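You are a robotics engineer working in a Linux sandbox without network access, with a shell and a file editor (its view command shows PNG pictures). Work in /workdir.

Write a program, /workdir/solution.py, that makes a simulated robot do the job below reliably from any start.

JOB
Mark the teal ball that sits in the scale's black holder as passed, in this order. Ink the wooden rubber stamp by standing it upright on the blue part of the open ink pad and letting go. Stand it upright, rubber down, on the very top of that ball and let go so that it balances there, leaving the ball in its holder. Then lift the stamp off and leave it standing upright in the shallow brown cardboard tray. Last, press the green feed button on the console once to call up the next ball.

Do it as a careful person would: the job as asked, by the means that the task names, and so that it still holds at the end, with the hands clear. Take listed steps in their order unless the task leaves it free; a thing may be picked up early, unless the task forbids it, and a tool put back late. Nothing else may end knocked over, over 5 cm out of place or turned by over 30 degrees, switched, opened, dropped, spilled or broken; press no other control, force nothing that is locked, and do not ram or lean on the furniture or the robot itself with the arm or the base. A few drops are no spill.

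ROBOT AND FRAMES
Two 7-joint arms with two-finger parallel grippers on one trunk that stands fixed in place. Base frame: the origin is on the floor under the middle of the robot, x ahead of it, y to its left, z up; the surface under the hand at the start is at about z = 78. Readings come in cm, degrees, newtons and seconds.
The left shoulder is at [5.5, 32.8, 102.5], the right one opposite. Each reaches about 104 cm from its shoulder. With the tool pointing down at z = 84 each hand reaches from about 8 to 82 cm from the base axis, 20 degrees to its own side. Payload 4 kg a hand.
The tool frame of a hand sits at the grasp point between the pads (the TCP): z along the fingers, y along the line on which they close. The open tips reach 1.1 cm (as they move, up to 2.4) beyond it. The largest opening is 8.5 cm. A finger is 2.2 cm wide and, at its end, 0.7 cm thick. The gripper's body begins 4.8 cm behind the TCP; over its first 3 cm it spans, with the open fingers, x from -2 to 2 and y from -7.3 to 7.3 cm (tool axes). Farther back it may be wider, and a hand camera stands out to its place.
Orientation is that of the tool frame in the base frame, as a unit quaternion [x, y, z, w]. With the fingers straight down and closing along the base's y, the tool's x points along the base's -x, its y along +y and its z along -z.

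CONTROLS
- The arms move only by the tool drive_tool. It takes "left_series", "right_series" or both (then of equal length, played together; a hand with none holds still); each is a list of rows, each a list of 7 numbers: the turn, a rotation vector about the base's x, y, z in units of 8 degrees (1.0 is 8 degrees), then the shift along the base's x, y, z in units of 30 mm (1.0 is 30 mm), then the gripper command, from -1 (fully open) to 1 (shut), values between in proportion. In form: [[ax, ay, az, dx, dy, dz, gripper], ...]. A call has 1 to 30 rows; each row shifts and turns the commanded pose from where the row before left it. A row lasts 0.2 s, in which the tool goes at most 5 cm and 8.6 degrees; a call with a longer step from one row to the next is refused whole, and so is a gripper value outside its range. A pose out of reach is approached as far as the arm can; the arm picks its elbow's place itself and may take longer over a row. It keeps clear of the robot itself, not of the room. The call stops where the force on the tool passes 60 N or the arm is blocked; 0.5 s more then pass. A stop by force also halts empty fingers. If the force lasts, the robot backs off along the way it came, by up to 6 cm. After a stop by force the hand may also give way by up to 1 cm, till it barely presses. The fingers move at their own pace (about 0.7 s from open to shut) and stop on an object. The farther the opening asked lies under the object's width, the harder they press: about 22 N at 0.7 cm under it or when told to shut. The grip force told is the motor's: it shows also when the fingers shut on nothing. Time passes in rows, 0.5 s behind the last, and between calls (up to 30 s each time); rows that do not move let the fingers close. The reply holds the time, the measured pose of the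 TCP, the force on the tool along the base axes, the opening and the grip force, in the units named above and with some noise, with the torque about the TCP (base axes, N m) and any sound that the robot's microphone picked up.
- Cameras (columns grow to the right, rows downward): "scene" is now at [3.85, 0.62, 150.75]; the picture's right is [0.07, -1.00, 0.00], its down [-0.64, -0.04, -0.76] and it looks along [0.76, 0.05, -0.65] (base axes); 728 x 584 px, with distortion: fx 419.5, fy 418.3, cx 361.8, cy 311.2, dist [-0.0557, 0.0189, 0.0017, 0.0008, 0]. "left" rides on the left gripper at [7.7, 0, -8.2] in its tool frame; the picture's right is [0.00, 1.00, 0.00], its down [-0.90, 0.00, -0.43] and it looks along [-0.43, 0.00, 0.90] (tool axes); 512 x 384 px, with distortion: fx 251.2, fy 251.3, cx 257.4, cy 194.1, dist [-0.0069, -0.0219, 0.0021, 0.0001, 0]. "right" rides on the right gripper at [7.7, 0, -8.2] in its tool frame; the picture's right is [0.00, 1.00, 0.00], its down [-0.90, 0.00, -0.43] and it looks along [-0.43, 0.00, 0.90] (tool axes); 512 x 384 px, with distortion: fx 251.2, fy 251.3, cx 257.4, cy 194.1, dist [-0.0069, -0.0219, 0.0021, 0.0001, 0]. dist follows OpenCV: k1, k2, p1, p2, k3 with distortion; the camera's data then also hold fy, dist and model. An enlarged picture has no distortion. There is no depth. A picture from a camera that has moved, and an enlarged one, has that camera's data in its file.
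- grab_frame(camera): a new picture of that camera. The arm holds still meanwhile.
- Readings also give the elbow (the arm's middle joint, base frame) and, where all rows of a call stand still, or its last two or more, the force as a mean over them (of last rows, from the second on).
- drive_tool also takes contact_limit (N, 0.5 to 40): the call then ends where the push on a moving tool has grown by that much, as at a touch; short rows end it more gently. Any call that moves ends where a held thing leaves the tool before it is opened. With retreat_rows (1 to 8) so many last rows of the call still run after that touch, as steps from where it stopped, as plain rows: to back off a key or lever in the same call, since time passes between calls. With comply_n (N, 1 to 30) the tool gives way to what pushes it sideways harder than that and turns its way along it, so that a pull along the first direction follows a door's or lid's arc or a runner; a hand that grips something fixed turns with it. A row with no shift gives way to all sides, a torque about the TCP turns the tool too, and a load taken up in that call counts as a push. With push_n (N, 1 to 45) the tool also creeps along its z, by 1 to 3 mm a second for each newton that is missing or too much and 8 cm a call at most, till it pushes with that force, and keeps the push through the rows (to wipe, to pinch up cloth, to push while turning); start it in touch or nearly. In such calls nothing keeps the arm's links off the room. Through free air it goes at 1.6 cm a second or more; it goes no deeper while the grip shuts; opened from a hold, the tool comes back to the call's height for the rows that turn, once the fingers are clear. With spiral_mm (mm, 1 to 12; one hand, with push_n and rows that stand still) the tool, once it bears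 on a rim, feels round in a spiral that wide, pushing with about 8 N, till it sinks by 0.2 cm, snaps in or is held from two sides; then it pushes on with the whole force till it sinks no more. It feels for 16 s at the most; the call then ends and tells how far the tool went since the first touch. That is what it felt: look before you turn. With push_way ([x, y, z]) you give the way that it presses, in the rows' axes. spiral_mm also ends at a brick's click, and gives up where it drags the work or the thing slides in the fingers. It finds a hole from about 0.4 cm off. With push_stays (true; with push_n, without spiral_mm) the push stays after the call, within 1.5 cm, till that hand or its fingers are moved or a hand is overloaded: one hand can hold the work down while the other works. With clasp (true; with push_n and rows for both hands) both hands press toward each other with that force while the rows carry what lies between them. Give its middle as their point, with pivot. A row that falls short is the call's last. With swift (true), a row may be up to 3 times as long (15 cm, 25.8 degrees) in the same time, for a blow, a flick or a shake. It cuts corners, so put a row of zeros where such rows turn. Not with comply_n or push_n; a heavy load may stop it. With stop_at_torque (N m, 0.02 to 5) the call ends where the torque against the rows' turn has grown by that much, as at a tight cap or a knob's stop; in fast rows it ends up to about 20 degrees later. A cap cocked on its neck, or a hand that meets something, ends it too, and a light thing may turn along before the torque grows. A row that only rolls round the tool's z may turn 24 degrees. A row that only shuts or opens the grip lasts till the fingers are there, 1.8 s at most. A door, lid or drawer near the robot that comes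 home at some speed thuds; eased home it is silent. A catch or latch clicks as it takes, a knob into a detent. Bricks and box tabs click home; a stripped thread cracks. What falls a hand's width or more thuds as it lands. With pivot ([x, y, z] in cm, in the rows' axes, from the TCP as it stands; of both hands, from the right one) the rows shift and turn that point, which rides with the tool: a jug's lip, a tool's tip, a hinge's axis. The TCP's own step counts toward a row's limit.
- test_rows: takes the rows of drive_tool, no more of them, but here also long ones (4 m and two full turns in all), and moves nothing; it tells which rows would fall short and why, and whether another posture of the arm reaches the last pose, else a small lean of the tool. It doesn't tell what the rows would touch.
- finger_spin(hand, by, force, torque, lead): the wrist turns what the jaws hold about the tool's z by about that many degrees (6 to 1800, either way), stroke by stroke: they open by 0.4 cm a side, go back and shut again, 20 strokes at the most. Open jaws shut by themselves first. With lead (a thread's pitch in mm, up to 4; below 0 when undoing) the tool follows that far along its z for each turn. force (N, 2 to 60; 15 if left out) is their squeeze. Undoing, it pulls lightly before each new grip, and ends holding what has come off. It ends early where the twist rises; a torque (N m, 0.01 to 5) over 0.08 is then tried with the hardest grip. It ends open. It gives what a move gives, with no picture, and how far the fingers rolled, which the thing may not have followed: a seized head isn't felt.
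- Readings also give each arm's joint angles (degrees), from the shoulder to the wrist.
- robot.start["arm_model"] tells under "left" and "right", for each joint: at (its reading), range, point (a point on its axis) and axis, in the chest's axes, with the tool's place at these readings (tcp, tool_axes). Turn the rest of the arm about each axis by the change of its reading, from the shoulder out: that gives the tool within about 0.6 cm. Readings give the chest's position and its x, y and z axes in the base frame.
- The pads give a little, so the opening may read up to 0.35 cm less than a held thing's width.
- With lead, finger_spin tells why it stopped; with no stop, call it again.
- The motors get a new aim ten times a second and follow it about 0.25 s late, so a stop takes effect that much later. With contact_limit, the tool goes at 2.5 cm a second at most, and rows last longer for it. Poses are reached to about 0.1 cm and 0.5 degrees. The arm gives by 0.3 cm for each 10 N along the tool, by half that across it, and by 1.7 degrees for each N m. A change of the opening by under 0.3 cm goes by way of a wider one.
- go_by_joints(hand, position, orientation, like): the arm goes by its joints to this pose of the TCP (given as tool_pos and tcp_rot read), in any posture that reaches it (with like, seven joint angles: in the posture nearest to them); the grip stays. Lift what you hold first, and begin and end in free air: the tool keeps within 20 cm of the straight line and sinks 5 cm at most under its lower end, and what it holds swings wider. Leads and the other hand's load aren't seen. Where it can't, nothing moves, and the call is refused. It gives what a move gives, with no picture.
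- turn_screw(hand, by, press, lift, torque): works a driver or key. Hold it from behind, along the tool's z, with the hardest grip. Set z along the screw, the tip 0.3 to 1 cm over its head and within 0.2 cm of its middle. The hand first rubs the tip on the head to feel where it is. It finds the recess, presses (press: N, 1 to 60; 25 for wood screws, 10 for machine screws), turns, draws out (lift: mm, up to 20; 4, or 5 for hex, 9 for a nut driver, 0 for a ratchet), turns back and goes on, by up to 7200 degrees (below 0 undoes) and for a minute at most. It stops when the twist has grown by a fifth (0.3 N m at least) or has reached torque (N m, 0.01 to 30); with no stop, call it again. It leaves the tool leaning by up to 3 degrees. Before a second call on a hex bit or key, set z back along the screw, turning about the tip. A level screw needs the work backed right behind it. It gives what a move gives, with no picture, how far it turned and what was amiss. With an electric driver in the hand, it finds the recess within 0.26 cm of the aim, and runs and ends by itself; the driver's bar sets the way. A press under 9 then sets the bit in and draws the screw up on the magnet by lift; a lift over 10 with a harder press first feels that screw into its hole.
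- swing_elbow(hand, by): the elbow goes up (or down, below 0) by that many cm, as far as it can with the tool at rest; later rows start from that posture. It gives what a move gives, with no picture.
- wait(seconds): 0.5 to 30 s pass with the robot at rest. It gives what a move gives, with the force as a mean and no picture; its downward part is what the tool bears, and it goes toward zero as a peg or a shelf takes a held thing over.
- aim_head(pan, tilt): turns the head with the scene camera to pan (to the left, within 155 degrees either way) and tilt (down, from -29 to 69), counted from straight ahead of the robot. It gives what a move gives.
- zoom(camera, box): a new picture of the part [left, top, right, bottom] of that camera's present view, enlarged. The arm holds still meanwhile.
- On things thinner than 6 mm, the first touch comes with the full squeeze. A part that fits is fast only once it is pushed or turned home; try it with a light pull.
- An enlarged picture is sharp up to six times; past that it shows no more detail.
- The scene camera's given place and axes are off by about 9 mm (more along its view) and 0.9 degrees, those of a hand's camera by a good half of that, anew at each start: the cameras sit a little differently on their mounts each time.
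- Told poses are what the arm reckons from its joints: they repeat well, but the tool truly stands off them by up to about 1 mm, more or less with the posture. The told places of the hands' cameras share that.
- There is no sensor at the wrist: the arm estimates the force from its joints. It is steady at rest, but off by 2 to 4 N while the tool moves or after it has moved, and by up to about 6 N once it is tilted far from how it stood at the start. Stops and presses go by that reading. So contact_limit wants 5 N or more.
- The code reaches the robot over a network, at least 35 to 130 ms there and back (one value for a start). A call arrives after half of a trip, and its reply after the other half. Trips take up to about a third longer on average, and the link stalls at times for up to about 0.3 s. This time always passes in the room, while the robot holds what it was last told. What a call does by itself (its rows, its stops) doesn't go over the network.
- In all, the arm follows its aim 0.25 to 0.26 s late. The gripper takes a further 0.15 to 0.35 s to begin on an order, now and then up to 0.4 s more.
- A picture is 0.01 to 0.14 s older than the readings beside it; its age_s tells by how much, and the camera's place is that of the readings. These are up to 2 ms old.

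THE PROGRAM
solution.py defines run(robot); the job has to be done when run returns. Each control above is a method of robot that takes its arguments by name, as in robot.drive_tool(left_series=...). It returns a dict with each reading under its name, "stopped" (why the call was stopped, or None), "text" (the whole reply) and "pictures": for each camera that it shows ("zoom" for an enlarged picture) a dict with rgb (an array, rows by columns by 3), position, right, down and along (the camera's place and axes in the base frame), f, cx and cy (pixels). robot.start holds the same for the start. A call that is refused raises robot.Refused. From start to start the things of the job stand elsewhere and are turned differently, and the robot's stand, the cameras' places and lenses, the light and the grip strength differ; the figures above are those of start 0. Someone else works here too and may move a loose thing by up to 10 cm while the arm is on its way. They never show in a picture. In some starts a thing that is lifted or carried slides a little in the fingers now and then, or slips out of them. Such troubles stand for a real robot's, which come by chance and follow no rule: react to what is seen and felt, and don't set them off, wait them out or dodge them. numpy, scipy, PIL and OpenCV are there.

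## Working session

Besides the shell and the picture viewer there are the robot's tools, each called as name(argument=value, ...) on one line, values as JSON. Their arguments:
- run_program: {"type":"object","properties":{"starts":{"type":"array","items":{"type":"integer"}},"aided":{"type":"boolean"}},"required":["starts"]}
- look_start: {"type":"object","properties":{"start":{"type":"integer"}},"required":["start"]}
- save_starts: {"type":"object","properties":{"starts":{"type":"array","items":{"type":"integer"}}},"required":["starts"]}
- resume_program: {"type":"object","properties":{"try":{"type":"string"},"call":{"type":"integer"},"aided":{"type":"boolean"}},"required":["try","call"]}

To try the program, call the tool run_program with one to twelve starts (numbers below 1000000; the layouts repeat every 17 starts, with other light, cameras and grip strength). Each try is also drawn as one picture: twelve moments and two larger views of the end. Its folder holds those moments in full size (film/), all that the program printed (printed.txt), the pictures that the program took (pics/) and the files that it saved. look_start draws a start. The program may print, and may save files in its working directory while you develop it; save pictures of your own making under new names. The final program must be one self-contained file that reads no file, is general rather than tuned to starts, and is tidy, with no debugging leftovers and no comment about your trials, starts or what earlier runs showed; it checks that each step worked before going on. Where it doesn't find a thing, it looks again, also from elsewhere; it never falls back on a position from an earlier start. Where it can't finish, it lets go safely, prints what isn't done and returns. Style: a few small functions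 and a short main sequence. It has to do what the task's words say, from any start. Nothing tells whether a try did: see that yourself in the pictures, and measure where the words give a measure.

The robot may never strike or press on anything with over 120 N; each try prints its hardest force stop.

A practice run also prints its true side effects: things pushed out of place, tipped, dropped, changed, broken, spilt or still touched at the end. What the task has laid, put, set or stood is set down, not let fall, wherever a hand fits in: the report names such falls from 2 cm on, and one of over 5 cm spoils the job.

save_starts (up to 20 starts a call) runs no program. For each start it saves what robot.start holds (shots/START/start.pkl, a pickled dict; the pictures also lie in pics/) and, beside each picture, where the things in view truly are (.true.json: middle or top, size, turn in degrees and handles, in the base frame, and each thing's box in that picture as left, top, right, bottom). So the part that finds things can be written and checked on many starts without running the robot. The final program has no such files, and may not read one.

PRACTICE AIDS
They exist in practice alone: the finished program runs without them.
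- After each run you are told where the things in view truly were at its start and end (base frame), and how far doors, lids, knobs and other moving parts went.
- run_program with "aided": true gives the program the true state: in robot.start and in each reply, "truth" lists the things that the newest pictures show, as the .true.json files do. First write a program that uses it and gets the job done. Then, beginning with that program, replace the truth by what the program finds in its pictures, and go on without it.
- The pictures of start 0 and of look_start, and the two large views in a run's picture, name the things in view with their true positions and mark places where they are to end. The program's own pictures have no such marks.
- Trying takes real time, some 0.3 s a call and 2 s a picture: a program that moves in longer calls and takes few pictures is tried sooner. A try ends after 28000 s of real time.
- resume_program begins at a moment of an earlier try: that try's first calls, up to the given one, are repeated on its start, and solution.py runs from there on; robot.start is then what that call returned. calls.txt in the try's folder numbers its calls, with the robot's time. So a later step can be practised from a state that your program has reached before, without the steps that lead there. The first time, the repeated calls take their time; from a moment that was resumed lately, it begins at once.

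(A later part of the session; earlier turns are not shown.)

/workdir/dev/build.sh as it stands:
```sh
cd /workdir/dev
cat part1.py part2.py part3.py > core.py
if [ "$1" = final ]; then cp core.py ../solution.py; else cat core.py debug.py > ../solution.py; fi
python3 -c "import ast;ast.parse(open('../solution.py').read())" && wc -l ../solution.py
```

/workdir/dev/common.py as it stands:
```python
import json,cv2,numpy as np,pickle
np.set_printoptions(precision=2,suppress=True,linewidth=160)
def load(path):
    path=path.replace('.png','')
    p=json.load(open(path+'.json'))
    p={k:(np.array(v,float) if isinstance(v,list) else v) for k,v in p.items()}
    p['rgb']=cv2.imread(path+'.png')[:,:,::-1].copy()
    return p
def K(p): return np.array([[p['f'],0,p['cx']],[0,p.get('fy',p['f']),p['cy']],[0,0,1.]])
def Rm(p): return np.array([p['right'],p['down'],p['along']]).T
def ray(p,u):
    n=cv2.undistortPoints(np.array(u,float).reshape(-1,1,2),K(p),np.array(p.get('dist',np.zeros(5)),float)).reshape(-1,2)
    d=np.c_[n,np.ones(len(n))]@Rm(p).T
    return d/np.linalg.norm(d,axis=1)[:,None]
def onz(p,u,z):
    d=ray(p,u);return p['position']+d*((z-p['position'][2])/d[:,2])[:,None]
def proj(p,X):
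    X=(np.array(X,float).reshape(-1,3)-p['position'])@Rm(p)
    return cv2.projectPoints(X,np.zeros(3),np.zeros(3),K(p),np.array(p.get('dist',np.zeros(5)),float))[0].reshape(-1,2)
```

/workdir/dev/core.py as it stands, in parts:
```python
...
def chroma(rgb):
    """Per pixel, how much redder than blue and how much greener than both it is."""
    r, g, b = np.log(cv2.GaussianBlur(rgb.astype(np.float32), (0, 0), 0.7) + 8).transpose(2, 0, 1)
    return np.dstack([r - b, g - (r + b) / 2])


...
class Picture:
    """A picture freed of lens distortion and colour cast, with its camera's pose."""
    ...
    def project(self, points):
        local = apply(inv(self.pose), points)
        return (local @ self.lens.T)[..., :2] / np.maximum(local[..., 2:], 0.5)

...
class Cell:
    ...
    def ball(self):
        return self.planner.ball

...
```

View /workdir/runs/008_start9/film.png

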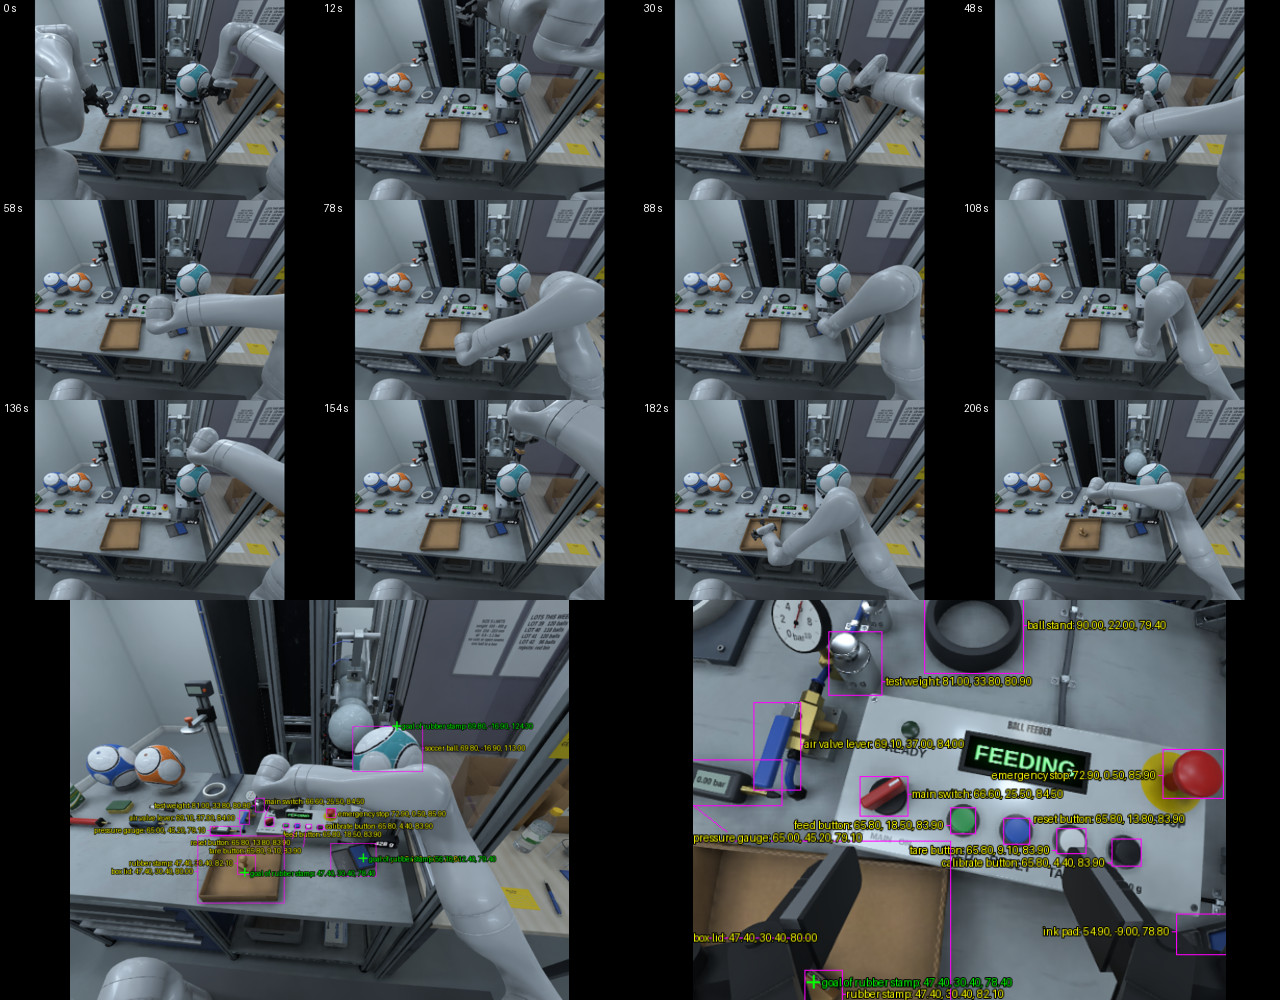

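```bash
cd /workdir && ls runs/009_start3/pics | head -80 | tr '\n' ' '; echo; ls runs/009_start6/pics | tr '\n' ' '; echo; ls runs/009_start1/pics | tr '\n' ' '; cat dev/mont.py; head -30 runs/009_start3/calls.txt; cat runs/009_start3/printed.txt
```

```text
000_left.json 000_left.png 000_right.json 000_right.png 000_scene.json 000_scene.png 001_scene.json 001_scene.png 009_right.json 009_right.png 010_zoom.json 010_zoom.png 013_zoom.json 013_zoom.png 015_zoom.json 015_zoom.png 021_zoom.json 021_zoom.png 026_zoom.json 026_zoom.png 027_right.json 027_right.png 028_scene.json 028_scene.png 030_right.json 030_right.png 031_right.json 031_right.png 036_zoom.json 036_zoom.png 039_zoom.json 039_zoom.png 041_zoom.json 041_zoom.png 046_zoom.json 046_zoom.png 051_right.json 051_right.png 052_right.json 052_right.png 053_scene.json 053_scene.png 058_right.json 058_right.png 059_scene.json 059_scene.png 062_right.json 062_right.png 068_right.json 068_right.png 069_right.json 069_right.png 070_scene.json 070_scene.png 075_right.json 075_right.png 076_scene.json 076_scene.png 079_right.json 079_right.png 085_right.json 085_right.png 086_right.json 086_right.png 087_scene.json 087_scene.png 092_right.json 092_right.png 093_scene.json 093_scene.png 096_right.json 096_right.png 101_right.json 101_right.png 102_right.json 102_right.png 103_scene.json 103_scene.png 107_right.json 107_right.png 
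000_left.json 000_left.png 000_right.json 000_right.png 000_scene.json 000_scene.png 001_scene.json 001_scene.png 009_right.json 009_right.png 010_zoom.json 010_zoom.png 013_zoom.json 013_zoom.png 016_zoom.json 016_zoom.png 022_zoom.json 022_zoom.png 027_zoom.json 027_zoom.png 028_right.json 028_right.png 029_scene.json 029_scene.png 031_right.json 031_right.png 032_right.json 032_right.png 037_zoom.json 037_zoom.png 040_zoom.json 040_zoom.png 042_zoom.json 042_zoom.png 047_zoom.json 047_zoom.png 048_right.json 048_right.png 049_scene.json 049_scene.png 054_right.json 054_right.png 059_right.json 059_right.png 069_right.json 069_right.png 070_right.json 070_right.png 071_scene.json 071_scene.png 076_right.json 076_right.png 081_right.json 081_right.png 082_right.json 082_right.png 083_scene.json 083_scene.png 088_right.json 088_right.png 
000_left.json 000_left.png 000_right.json 000_right.png 000_scene.json 000_scene.png 001_scene.json 001_scene.png 011_right.json 011_right.png 012_zoom.json 012_zoom.png 021_zoom.json 021_zoom.png 024_zoom.json 024_zoom.png 033_zoom.json 033_zoom.png 038_zoom.json 038_zoom.png 039_right.json 039_right.png 040_scene.json 040_scene.png 042_right.json 042_right.png 043_right.json 043_right.png 048_zoom.json 048_zoom.png 051_zoom.json 051_zoom.png 053_zoom.json 053_zoom.png 058_zoom.json 058_zoom.png 063_right.json 063_right.png 064_right.json 064_right.png 065_scene.json 065_scene.png 068_right.json 068_right.png 069_scene.json 069_scene.png 071_right.json 071_right.png 076_right.json 076_right.png 077_right.json 077_right.png 078_scene.json 078_scene.png 081_right.json 081_right.png 082_scene.json 082_scene.png 084_right.json 084_right.png 089_right.json 089_right.png 090_right.json 090_right.png 091_scene.json 091_scene.png 094_right.json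 094_right.png 095_scene.json 095_scene.png 097_right.json 097_right.png 102_right.json 102_right.png 103_right.json 103_right.png 104_scene.json 104_scene.png 107_right.json 107_right.png 108_scene.json 108_scene.png 110_right.json 110_right.png 112_right.json 112_right.png 117_right.json 117_right.png 118_right.json 118_right.png 119_scene.json 119_scene.png 123_right.json 123_right.png 127_right.json 127_right.png import sys,cv2,numpy as np
out=sys.argv[1];n=int(sys.argv[2]);w=int(sys.argv[3]);L=[]
for f in sys.argv[4:]:
    im=cv2.imread(f);im=cv2.resize(im,(w,int(im.shape[0]*w/im.shape[1])),interpolation=cv2.INTER_AREA if w<im.shape[1] else cv2.INTER_CUBIC)
    cv2.putText(im,'/'.join(f.split('/')[1::2])[-34:],(5,16),0,.5,(0,0,255),1);L.append(im)
h=max(i.shape[0] for i in L);L=[np.pad(i,((0,h-i.shape[0]),(0,0),(0,0))) for i in L]
while len(L)%n:L.append(L[0]*0)
cv2.imwrite(out,np.vstack([np.hstack(L[i:i+n]) for i in range(0,len(L),n)]))
1 0.1 s grab_frame
2 3.9 s drive_tool
3 6.5 s go_by_joints
4 9.1 s go_by_joints
5 11.7 s go_by_joints
6 14.4 s go_by_joints
7 14.5 s grab_frame
8 14.7 s zoom
9 16.9 s go_by_joints
10 17.0 s zoom
11 19.4 s go_by_joints
12 19.5 s zoom
13 22.4 s go_by_joints
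14 25.2 s go_by_joints
15 27.9 s go_by_joints
16 28.0 s zoom
17 30.1 s go_by_joints
18 32.0 s go_by_joints
19 33.9 s go_by_joints
20 34.0 s zoom
21 34.2 s grab_frame
22 34.3 s grab_frame
23 36.5 s go_by_joints
24 36.6 s grab_frame
25 37.0 s grab_frame
26 40.2 s go_by_joints
27 42.1 s go_by_joints
28 44.0 s go_by_joints
29 44.0 s zoom
30 47.1 s drive_tool
ink_stamp: the ink pad does not stay in its place
Not done: ink stamp
Not done: mark ball
Not done: stow stamp
Not done: press feed
cpu 7
```

```bash
cd /workdir && R=runs/009_start3/pics; python3 dev/mont.py dev/a.png 4 320 $R/051_right.png $R/058_right.png $R/062_right.png $R/068_right.png $R/075_right.png $R/079_right.png $R/085_right.png $R/092_right.png $R/096_right.png $R/101_right.png $R/107_right.png runs/009_start6/pics/048_right.png runs/009_start6/pics/054_right.png runs/009_start6/pics/059_right.png runs/009_start6/pics/069_right.png runs/009_start6/pics/076_right.png runs/009_start6/pics/081_right.png runs/009_start6/pics/088_right.png runs/009_start1/pics/063_right.png runs/009_start1/pics/127_right.png
```

```text
(no output)
```

View /workdir/dev/a.png

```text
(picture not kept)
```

```bash
cd /workdir && sh dev/build.sh final && for s in 1 3 6 15; do echo "== $s"; grep -A14 -m1 "slipped" runs/008_start$s/log.txt | grep -E "detect|track" | cut -c1-150; done; for s in 1 3 6 9 15; do ls runs/008_start$s/pics | grep png | tr '\n' ' ' | cut -c 250-900; echo; done; python3 -c "import mujoco" 2>&1 | tail -1
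```

```text
866 ../solution.py
== 1
    71 detect stamp [ 60.57 -14.89  79.5 ] tilt 90 err [ 0.07 -0.1  -0.  ] yaw -93/-93.0 tilt 89
    78 track stamp OK iou 0.96 at [ 60.52 -14.88  79.37] d [-0.05  0.01 -0.13] tilt 87.5 err [ 0.03 -0.08  0.03] yaw -93/-93.0 tilt 89
    80 track stamp OK iou 0.97 at [ 60.39 -14.88  79.43] d [-0.13 -0.01  0.06] tilt 87.0 err [-0.1  -0.08  0.12] yaw -93/-93.0 tilt 89
    82 track stamp OK iou 0.95 at [ 60.44 -14.87  79.46] d [0.05 0.01 0.03] tilt 88.6 err [-0.05 -0.06  0.05] yaw -93/-93.0 tilt 89
== 3
    65 detect stamp None 
    66 detect stamp [61.6  -9.12 79.5 ] tilt 90 err [-0.45  0.72 -0.  ] yaw -73/-74.0 tilt 89
    68 detect stamp [62.03 -9.85 79.5 ] tilt 90 err [-0.02  0.   -0.  ] yaw -74/-74.0 tilt 89
    72 track stamp OK iou 0.96 at [62.1  -9.77 79.31] d [ 0.07  0.08 -0.18] tilt 87.5 err [ 0.04  0.11 -0.03] yaw -74/-74.0 tilt 89
    74 track stamp OK iou 0.97 at [61.96 -9.79 79.39] d [-0.13 -0.02  0.07] tilt 87.1 err [-0.09  0.08  0.07] yaw -74/-74.0 tilt 89
    76 track stamp OK iou 0.89 at [62.24 -9.62 79.36] d [ 0.28  0.17 -0.02] tilt 87.0 err [0.24 0.11 0.06] yaw -72/-74.0 tilt 89
== 6
    65 detect stamp None 
    66 detect stamp None 
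    68 detect stamp [57.73 29.79 79.5 ] tilt 90 err [-1.64 41.32  0.  ] yaw -56/23.0 tilt 89
    73 track stamp LOST iou 0.68 at [55.89 29.99 79.74] d [-1.84  0.2   0.24] tilt 93.0 
    74 detect stamp None 
    75 detect stamp None 
== 15
    43 detect stamp None 
    44 detect stamp None 
    46 detect stamp None 
    47 detect stamp None 
    49 detect stamp None 
    50 detect stamp None 
    52 detect stamp None 
    53 detect stamp None 
ht.png 063_zoom.png 065_zoom.png 072_zoom.png 073_right.png 075_zoom.png 078_zoom.png 080_zoom.png 085_zoom.png 089_right.png 098_zoom.png 100_zoom.png 103_zoom.png 108_zoom.png 114_right.png 117_zoom.png 119_zoom.png 125_zoom.png 126_right.png 131_zoom.png 133_zoom.png 135_zoom.png 141_zoom.png 144_zoom.png 147_zoom.png 149_zoom.png 155_zoom.png 156_zoom.png 158_zoom.png 160_zoom.png 166_zoom.png 167_right.png 168_scene.png 172_right.png 177_right.png 185_zoom.png 186_right.png 187_scene.png 191_right.png 192_scene.png 195_right.png 197_right.png 205_right.png 

ht.png 051_zoom.png 053_zoom.png 060_zoom.png 061_right.png 066_zoom.png 068_zoom.png 071_zoom.png 076_zoom.png 081_right.png 082_scene.png 084_right.png 090_zoom.png 092_zoom.png 094_zoom.png 099_right.png 

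ht.png 052_zoom.png 055_zoom.png 062_zoom.png 063_right.png 068_zoom.png 070_zoom.png 073_zoom.png 078_zoom.png 081_right.png 082_scene.png 084_right.png 091_zoom.png 092_right.png 093_scene.png 098_right.png 

oom.png 060_zoom.png 065_right.png 067_zoom.png 070_zoom.png 076_zoom.png 077_right.png 080_zoom.png 082_zoom.png 085_zoom.png 089_zoom.png 094_zoom.png 097_zoom.png 099_zoom.png 105_zoom.png 106_zoom.png 109_zoom.png 111_zoom.png 117_zoom.png 118_right.png 119_scene.png 122_right.png 127_right.png 135_zoom.png 136_right.png 137_scene.png 139_right.png 142_right.png 151_right.png 

ht.png 053_right.png 054_scene.png 056_right.png 057_scene.png 059_right.png 060_scene.png 062_right.png 063_scene.png 065_right.png 066_scene.png 068_right.png 069_scene.png 071_right.png 072_scene.png 074_right.png 075_scene.png 077_right.png 078_scene.png 080_right.png 081_scene.png 083_right.png 084_scene.png 086_right.png 087_scene.png 089_right.png 090_scene.png 092_right.png 093_scene.png 095_right.png 096_scene.png 098_right.png 099_scene.png 101_right.png 102_scene.png 104_right.png 105_scene.png 107_right.png 108_scene.png 110_right.png 111_scene.png 113_right.png 114_scene.png 116_right.png 117_scene.png 119_right.png 120_scene.png 
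```

```bash
cd /workdir && cat dev/kin.py dev/common.py | head -60; python3 - <<'E'
import json,glob
for s in range(17):
    T={}
    for f in glob.glob(f'shots/{s}/pics/*.true.json'):
        d=json.load(open(f))
        for t in (d if isinstance(d,list) else d.get('things',d.get('truth',[]))): T[t['name']]=t
    b=T['soccer ball']['centre']
    def rel(n):
        t=T.get(n)
        if not t: return None
        c=t.get('centre') or t.get('top')
        return [round(c[0]-b[0],1),round(c[1]-b[1],1),t.get('yaw')]
    print(s,b[:2],'stamp',rel('rubber stamp'),'pad',rel('ink pad'),'tray',rel('box lid'))
    if s==0:
        for n,t in T.items():
            c=t.get('centre') or t.get('top'); print('    ',n,[round(c[i]-b[i]*(i<2),1) for i in range(3)],t.get('size'))
E
```

```text
from common import *
from scipy.spatial.transform import Rotation as Rot
from scipy.optimize import least_squares
class Arm:
    def __init__(s,start,hand):
        m=start['arm_model'][hand];o=np.array(start['chest position'])
        s.at=np.array(m['at']);s.P=np.array(m['point'])+o;s.A=np.array(m['axis']);s.A/=np.linalg.norm(s.A,axis=1)[:,None]
        s.tcp=np.array(m['tcp'])+o;s.R=Rot.from_matrix(np.array(m['tool_axes']).T).as_matrix();s.rng=np.array(m['range'])
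    def fk(s,q):
        R=np.eye(3);t=np.zeros(3);pts=[]
        Rs=Rot.from_rotvec(s.A*np.radians(np.array(q)-s.at)[:,None]).as_matrix()
        for p,r in zip(s.P,Rs):
            pts.append(R@p+t);t=t+R@(p-r@p);R=R@r
        return R@s.tcp+t,R@s.R,np.array(pts)
    def ik(s,p,R,q0,w=0.01):
        q0=np.clip(q0,s.rng[:,0]+1,s.rng[:,1]-1)
        def res(q):
            P,RR,pts=s.fk(q)
            return np.r_[P-p,30*Rot.from_matrix(RR@R.T).as_rotvec(),w*(q-q0)]
        r=least_squares(res,q0,bounds=s.rng.T)
        return r.x,np.linalg.norm(r.fun[:6])
def ori(h,p,roll=0):
    h,p=np.radians([h,p])
    z=np.array([np.cos(p)*np.cos(h),np.cos(p)*np.sin(h),-np.sin(p)])
    y=np.array([np.sin(h),-np.cos(h),0]);return np.c_[np.cross(y,z),y,z]@Rot.from_euler('z',roll,degrees=True).as_matrix()
def spheres(arm,q):
    P,R,pts=arm.fk(q);S=[]
    for a,b,r in((pts[1],pts[3],5.2),(pts[3],pts[5],4.8),(pts[5],pts[6],4.6),(pts[6],P-7*R[:,2],4.2)):
        for t in np.linspace(0,1,9):S.append([*(a+t*(b-a)),r])
    S.append([*pts[3],7.5]);S.append([*pts[5],6.5])
    for l,r in(([7.7,0,-9],3),([0,5.3,-6],2.2),([0,-5.3,-6],2.2),([0,4.6,0],1.5),([0,-4.6,0],1.5),([5.5,3,-16],2.5),([5.5,-3,-16],2.5)):S.append([*(P+R@l),r])
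    return np.array(S)
def clear(arm,q,ball):
    S=spheres(arm,q);c,r=S[:,:3],S[:,3]
    px,py=ball[0]-35.5,ball[1]-15
    dpost=np.hypot(np.maximum(abs(c[:,0]-px)-2,0),np.maximum(abs(c[:,1]-py)-2,0))-r
    dpane=np.hypot(np.maximum(px-c[:,0],0),c[:,1]-py)-r
    dball=np.linalg.norm(c-ball,axis=1)-11-r
    dmast=np.hypot(c[:,0]+2,c[:,1])-3-r
    dhead=np.linalg.norm(c-[0,0,150],axis=1)-8-r
    return np.array([min(dpost.min(),dpane.min()),dball.min(),dmast.min(),dhead.min()])
def truth(s):
    T={}
    for t in json.load(open(f'/workdir/shots/{s}/pics/000_scene.true.json'))['things']:T.setdefault(t['name'],t)
    return T
def start(s):return pickle.load(open(f'/workdir/shots/{s}/start.pkl','rb'))
if __name__=='__main__':
    print(ori(180,90))
    for s in (0,1,6,11,15,3):
        d=start(s);a=Arm(d,'right');T=truth(s);ball=np.array(T['soccer ball']['centre'])
        q=np.array(d['right_joint angles']);print(s,'start',q,clear(a,q,ball))
        q=np.array([-50,20,0,110,60,50,-60.])
        def az(p):return np.degrees(np.arctan2(p[1]+33,p[0]-6))
        st=np.array(T['rubber stamp']['centre'])+[0,0,2.3];pad=np.array(T['ink pad']['top'])+[0,0,6];tray=np.array(T['box lid']['top'])+[0,0,6];bt=np.array(T['feed button']['handles'][0])
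        for n,p,h,pi in(('stamp',st,-40,60),('pad',pad,-40,60),('pad',pad,50,60),('pad',pad,-100,60),('pad25',pad,az(pad)-40,25),('ball',ball+[0,0,19],az(ball)-30,25),('tray',tray,az(tray)-30,25),('button',bt,az(bt)-10,50)):
            w=p-31*ori(h,pi)[:,2]
            best=None
            for j5 in(-90,90):
                q0=np.array([-az(w),25,0,110,j5,50,-j5/1.5]);q,e=a.ik(p,ori(h,pi),q0)
                print('   ',n,round(h),q.round(0),'%.2f'%e,clear(a,q,ball).round(0),a.fk(q)[2][3].round(0))
0 [79.8, -16.9] stamp [-29.4, 8.6, 115.0] pad [-22.7, 21.1, 13.0] tray [-26.9, 50.9, -90.0]
     rubber stamp [-29.4, 8.6, 81.7] [5.8, 3.0, 7.4]
     ink pad [-22.7, 21.1, 79.4] [9.6, 5.8]
     soccer ball [0.0, 0.0, 113.0] [22.0, 22.0, 22.0]
     box lid [-26.9, 50.9, 80.0] [25.4, 25.4, 4.0]
     feed button [-4.0, 35.4, 83.9] None
     index card [-26.8, -48.1, 78.1] [12.7, 7.6, 0.1]
1 [69.8, -16.9] stamp [-31.4, 3.0, -35.0] pad [-25.3, 18.2, -175.0] tray [-22.0, 42.1, 90.0]
2 [69.8, -21.9] stamp [-33.0, 10.9, 110.0] pad [-30.5, 28.1, 68.0] tray [-23.4, 52.7, 90.0]
3 [74.8, -26.9] stamp [-28.2, 2.4, 81.0] pad [-24.5, 21.9, -24.0] tray [-25.8, 60.6, -102.0]
4 [74.8, -21.9] stamp [-34.8, 2.9, -9.0] pad [-16.5, 24.0, 22.0] tray [-28.7, 50.9, -90.0]
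5 [74.8, -21.9] stamp [-30.7, 7.1, 93.0] pad [-21.4, 26.7, -92.0] tray [-26.7, 48.2, 172.0]
6 [69.8, -21.9] stamp [-34.3, 15.8, -175.0] pad [-20.9, 19.3, -68.0] tray [-25.1, 58.2, 110.0]
7 [69.8, -16.9] stamp [-35.1, 7.6, 125.0] pad [-21.5, 18.6, -84.0] tray [-26.3, 49.8, 106.0]
8 [74.8, -16.9] stamp [-32.2, -2.3, 70.0] pad [-26.0, 14.9, -160.0] tray [-22.8, 37.7, -90.0]
9 [69.8, -16.9] stamp [-35.0, 2.2, -23.0] pad [-14.9, 7.9, 20.0] tray [-22.3, 47.4, -84.0]
10 [79.8, -21.9] stamp [-34.1, 12.1, -82.0] pad [-20.0, 22.2, -94.0] tray [-25.1, 51.5, -87.0]
11 [79.8, -16.9] stamp [-27.9, -4.4, 56.0] pad [-24.3, 11.2, 67.0] tray [-27.6, 47.1, 4.0]
12 [74.8, -21.9] stamp [-28.1, 18.5, -121.0] pad [-15.0, 25.4, -7.0] tray [-27.7, 50.9, -90.0]
13 [79.8, -21.9] stamp [-32.1, -1.0, -100.0] pad [-31.5, 25.0, 127.0] tray [-26.5, 55.8, -3.0]
14 [79.8, -16.9] stamp [-31.8, 5.0, 126.0] pad [-20.9, 19.4, -132.0] tray [-28.5, 50.9, -90.0]
15 [74.8, -21.9] stamp [-26.2, -5.9, 92.0] pad [-17.4, 12.2, -13.0] tray [-26.7, 50.4, 89.0]
16 [79.8, -16.9] stamp [-28.9, 5.7, 179.0] pad [-16.9, 21.0, 67.0] tray [-23.0, 54.5, 79.0]
```

```bash
cd /workdir && cat > dev/util.py <<'E'
import sys,json,glob,pickle,zlib,cv2,numpy as np
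sys.path.insert(0,'/workdir/dev')
import core as C
np.set_printoptions(precision=2,suppress=True,linewidth=200)
def data(f):
    d=json.load(open(f[:-4]+'.json'));d['rgb']=cv2.imread(f)[:,:,::-1].copy();return d
def cast(run,cam):
    return np.median(C.chroma(data(f'{run}/pics/000_{cam}.png')['rgb']),axis=(0,1))
def pic(f):
    run=f.rsplit('/',2)[0]
    return C.Picture(data(f),cast(run,'scene' if 'scene' in f else 'right'))
def truth(s):
    T={}
    for t in json.load(open(f'/workdir/shots/{s%17}/pics/000_scene.true.json'))['things']:T.setdefault(t['name'],t)
    return T
def topdown(p,ball,z=78,xr=(-50,15),yr=(-22,78),k=10):
    X,Y=np.meshgrid(np.arange(xr[1],xr[0],-1/k),np.arange(yr[1],yr[0],-1/k),indexing='ij')
    uv=p.project(np.dstack([X+ball[0],Y+ball[1],0*X+z])).astype(np.float32)
    im=cv2.remap(p.rgb[:,:,::-1],uv[...,0],uv[...,1],cv2.INTER_LINEAR)
    for x in range(xr[0],xr[1]+1):
        if x%10==0: r=int((xr[1]-x)*k);im[min(r,len(im)-1),::4]=(0,255,255);cv2.putText(im,str(x),(0,r-2),0,.45,(0,255,255))
    for y in range(yr[0],yr[1]+1):
        if y%10==0: c=int((yr[1]-y)*k);im[::4,min(c,im.shape[1]-1)]=(0,255,255);cv2.putText(im,str(y),(c+2,12),0,.45,(0,255,255))
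    return im
def trk(f): return pickle.loads(zlib.decompress(open(f,'rb').read()))
E
python3 - <<'E'
import sys;sys.path.insert(0,'dev')
from util import *
b=truth(3)['soccer ball']['centre']
a=topdown(pic('runs/009_start3/pics/058_right.png'),b)
c=topdown(pic('runs/009_start3/pics/062_right.png'),b)
cv2.imwrite('dev/a.png',np.vstack([a,c]))
E
python3 dev/mont.py dev/b.png 3 430 runs/008_start1/pics/089_right.png runs/008_start3/pics/084_right.png runs/008_start6/pics/084_right.png runs/008_start6/pics/082_scene.png runs/008_start15/pics/056_right.png runs/008_start9/pics/135_zoom.png
```

```text
(no output)
```

View /workdir/dev/a.png

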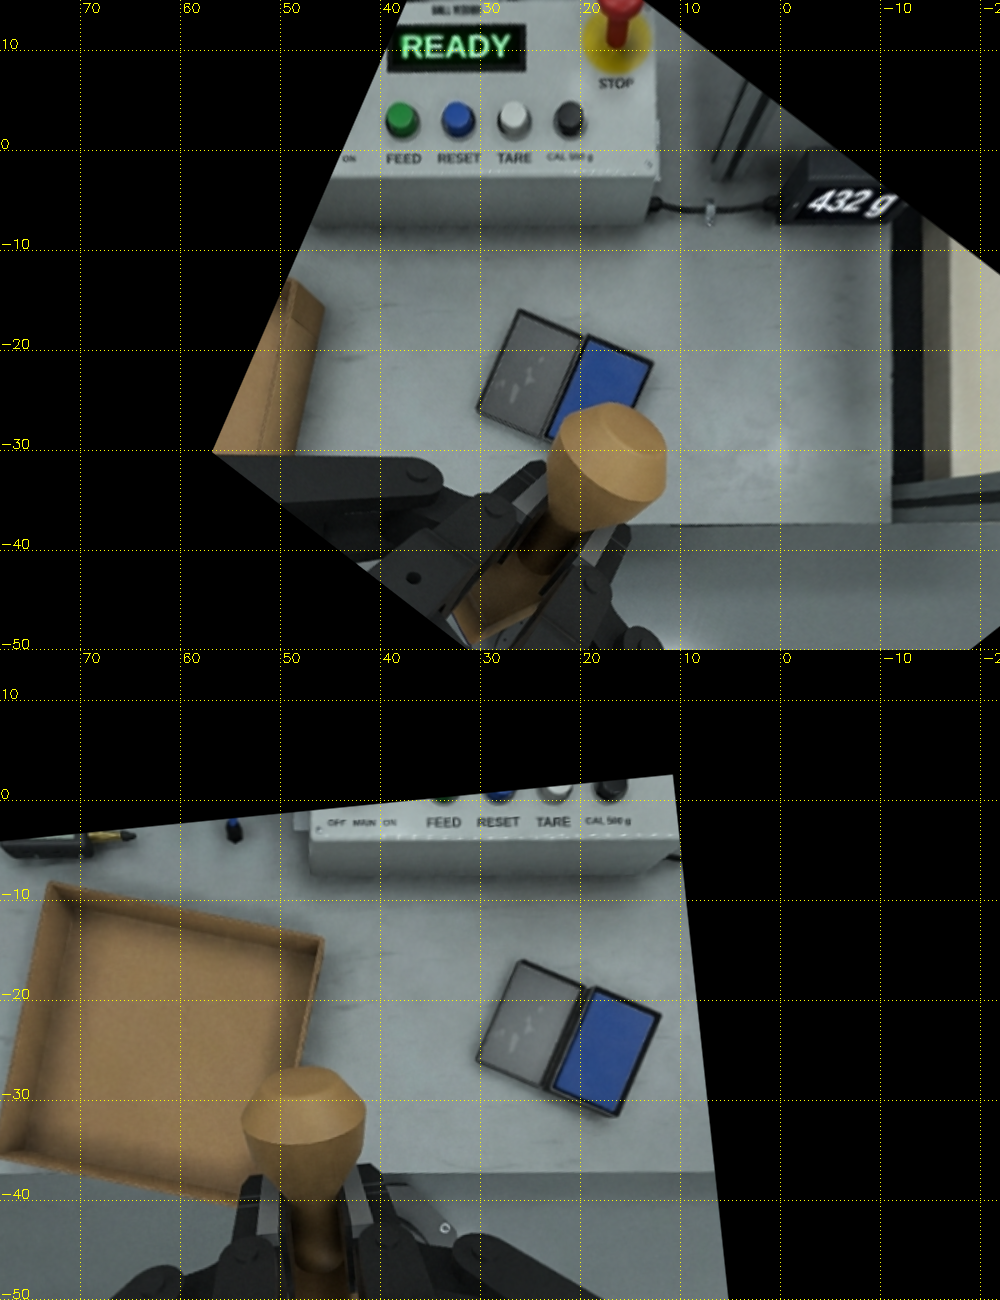

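View /workdir/dev/b.png

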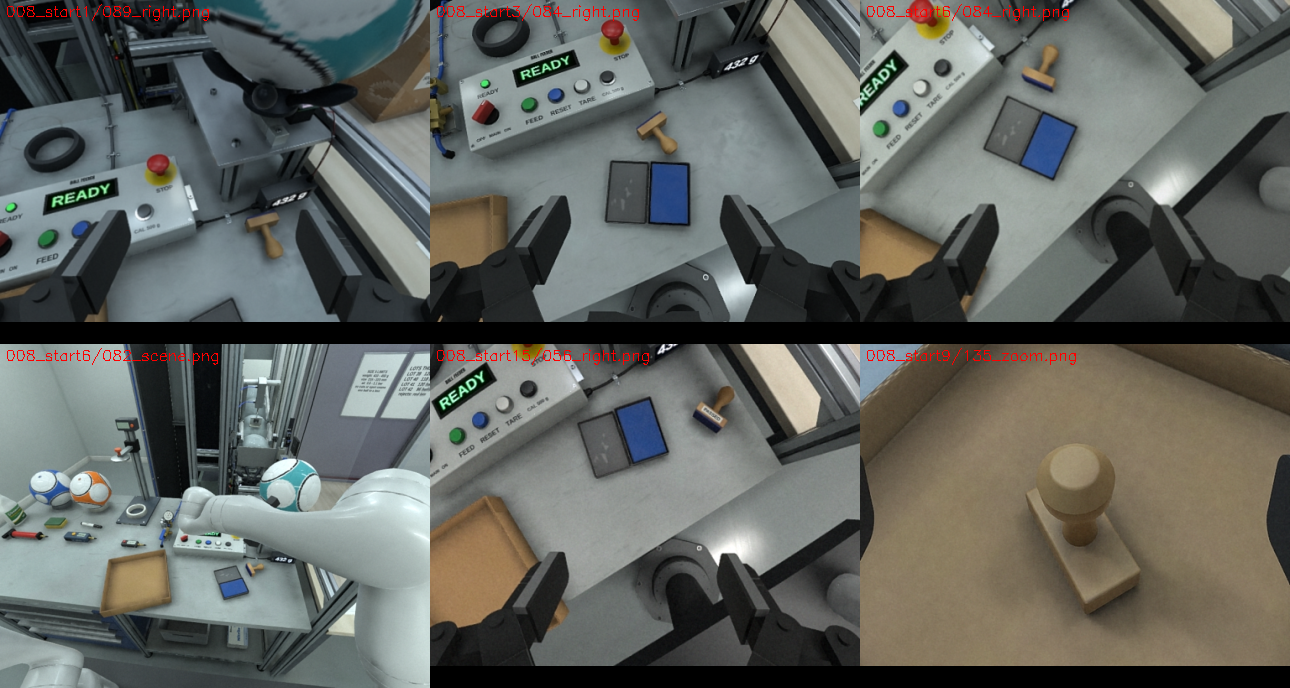

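```bash
cd /workdir && grep -E "track|outline" runs/008_start9/log.txt | cut -c1-150; grep -E "track ink" runs/008_start{1,3,6,15}/log.txt | cut -c1-150; python3 - <<'E'
import sys;sys.path.insert(0,'dev')
from util import *
import glob
d=trk(sorted(glob.glob('runs/008_start1/trk_*.pkz'))[12]);print(d['truth']['rubber stamp'])
d=trk('runs/008_start1/trk_080.pkz');print(d['truth']['rubber stamp'])
E
```

```text
    39 track stamp OK iou 0.96 at [ 34.75 -14.78  78.  ] d [ 0.06  0.06 -0.  ] tilt 0.1 err [-0.05 -0.07 -0.  ] yaw -25/-23.0 tilt 0
    41 track stamp OK iou 0.96 at [ 34.79 -14.73  78.01] d [0.04 0.05 0.02] tilt 0.1 err [-0.01 -0.02  0.01] yaw -24/-23.0 tilt 0
    43 track stamp OK iou 0.97 at [ 34.77 -14.72  78.05] d [-0.02  0.01  0.04] tilt 0.1 err [-0.03 -0.01  0.05] yaw -24/-23.0 tilt 0
    48 track stamp OK iou 0.99 at [ 32.53 -11.53  87.36] d [0.01 0.02 0.05] tilt 0.4 err [-0.06 -0.01  0.06] yaw -22/-23.0 tilt 1
    52 track ink pad OK iou 0.95 at [ 56.1  -12.37  79.4 ] d [-0.01  0.12 -0.  ] tilt 0.0 err [0.   0.03] yaw 20/20.0
    54 track stamp OK iou 0.99 at [ 55.97 -12.31  81.81] d [-0.01  0.04 -0.12] tilt 0.7 err [-0.01  0.03  0.01] yaw 28/26.0 tilt 0
    56 track stamp OK iou 0.99 at [ 56.15 -12.35  80.38] d [-0.03 -0.03  0.04] tilt 0.2 err [-0.06  0.06 -0.02] yaw 28/25.0 tilt 0
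    61 track stamp OK iou 0.96 at [ 56.19 -12.53  79.4 ] d [ 0.02 -0.12  0.  ] tilt 1.0 err [-0.04 -0.07  0.  ] yaw 25/26.0 tilt 0
    62 track ink pad OK iou 0.92 at [ 56.13 -12.37  79.39] d [ 0.02  0.   -0.01] tilt 0.0 err [0.03 0.03] yaw 19/20.0
    64 track stamp OK iou 0.95 at [ 56.28 -12.45  79.39] d [ 0.09  0.08 -0.01] tilt 0.0 err [ 0.08 -0.05 -0.01] yaw 23/26.0 tilt 0
    66 track stamp OK iou 0.95 at [ 56.3  -12.47  79.37] d [ 0.03 -0.02 -0.01] tilt 0.1 err [ 0.1  -0.06 -0.03] yaw 25/26.0 tilt 0
    68 track stamp OK iou 0.95 at [ 56.22 -12.45  79.39] d [-0.08  0.02  0.02] tilt 0.2 err [ 0.02 -0.03 -0.01] yaw 25/26.0 tilt 0
    72 track stamp OK iou 0.99 at [ 50.93 -11.96  87.76] d [-0.03 -0.02 -0.13] tilt 2.5 err [ 0.07  0.02 -0.15] yaw 26/26.0 tilt 1
    78 track stamp OK iou 0.99 at [ 69.7  -16.88 126.2 ] d [-0.02  0.02 -0.29] tilt 2.0 err [ 0.23 -0.02 -0.5 ] yaw 15/15.0 tilt 2
    80 track stamp OK iou 0.98 at [ 69.81 -16.95 124.98] d [ 0.03 -0.   -0.21] tilt 1.6 err [ 0.31 -0.07 -0.72] yaw 15/15.0 tilt 4
    85 track stamp OK iou 0.96 at [ 69.73 -17.01 123.79] d [ 0.01 -0.04 -0.25] tilt 0.4 err [ 0.1  -0.01 -0.21] yaw 11/13.0 tilt 1
    86 track stamp OK iou 0.96 at [ 69.74 -17.02 123.78] d [ 0.01 -0.01 -0.01] tilt 0.4 err [ 0.11 -0.02 -0.22] yaw 11/13.0 tilt 1
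    88 track stamp OK iou 0.96 at [ 69.77 -17.02 123.79] d [0.04 0.   0.  ] tilt 0.4 err [ 0.15 -0.02 -0.21] yaw 12/13.0 tilt 1
    90 track stamp OK iou 0.97 at [ 69.72 -16.97 123.83] d [-0.05  0.05  0.05] tilt 0.3 err [ 0.1   0.03 -0.17] yaw 12/13.0 tilt 1
    95 track stamp OK iou 0.99 at [ 64.54 -15.63 131.99] d [-0.03 -0.04 -0.17] tilt 1.5 err [ 0.14 -0.01 -0.31] yaw 12/13.0 tilt 1
    104 track tray OK iou 0.99 at [47.57 30.47 78.41] d [0.08 0.08 0.02] tilt 0.0 err [ 0.07 -0.03] yaw 6/-84.0
    111 outline 0.99
runs/008_start1/log.txt:    48 track ink pad OK iou 0.96 at [44.23  4.88 79.4 ] d [-0.16 -0.11 -0.  ] tilt 0.0 err [ 0.03 -0.02] yaw -175/-175.0
runs/008_start1/log.txt:    58 track ink pad OK iou 0.91 at [44.28  4.81 79.39] d [ 0.06 -0.07 -0.01] tilt 0.0 err [ 0.08 -0.09] yaw -175/-175.0
runs/008_start1/log.txt:    92 track ink pad OK iou 0.95 at [44.15  4.8  79.38] d [-0.14 -0.01 -0.  ] tilt 0.0 err [-0.05 -0.1 ] yaw -175/-175.0
runs/008_start1/log.txt:    102 track ink pad OK iou 0.91 at [44.2   4.85 79.37] d [ 0.05  0.05 -0.01] tilt 0.0 err [-0.   -0.05] yaw -175/-175.0
runs/008_start3/log.txt:    39 track ink pad OK iou 0.96 at [48.9  -8.33 79.4 ] d [-0.05 -0.04 -0.  ] tilt 0.0 err [-0.   -0.03] yaw -23/-24.0
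runs/008_start3/log.txt:    49 track ink pad OK iou 0.93 at [48.95 -8.29 79.39] d [ 0.05  0.04 -0.01] tilt 0.0 err [0.05 0.01] yaw -23/-23.0
runs/008_start6/log.txt:    40 track ink pad OK iou 0.96 at [45.66 -3.91 79.4 ] d [-0.06  0.05 -0.  ] tilt 0.0 err [0.16 0.09] yaw -68/-68.0
runs/008_start6/log.txt:    50 track ink pad OK iou 0.90 at [45.67 -3.97 79.38] d [ 0.   -0.06 -0.01] tilt 0.0 err [0.17 0.03] yaw -68/-68.0
runs/008_start15/log.txt:    39 track ink pad OK iou 0.96 at [ 56.56 -13.11  79.4 ] d [-0.07  0.14 -0.  ] tilt 0.0 err [-0.04  0.09] yaw -15/-13.0
{'name': 'rubber stamp', 'centre': [38.9, 5.9, 91.6], 'size': [5.8, 3.0, 7.4], 'yaw': 3.0, 'tilt': 1, 'foot_top_z': [87.9, 95.3]}
{'name': 'rubber stamp', 'centre': [56.8, -14.6, 79.5], 'size': [5.8, 3.0, 7.4], 'yaw': -93.0, 'tilt': 89, 'foot_top_z': [77.9, 81.0]}
```

```bash
cd /workdir && R=runs/008_start9; python3 dev/mont.py dev/a.png 4 330 $R/dbg_052.jpg $R/dbg_054.jpg $R/dbg_056.jpg $R/dbg_061.jpg $R/dbg_078.jpg $R/dbg_080.jpg $R/dbg_085.jpg $R/dbg_090.jpg runs/008_start1/dbg_048.jpg runs/008_start3/dbg_039.jpg runs/008_start6/dbg_040.jpg runs/008_start1/dbg_082.jpg
```

```text
(no output)
```

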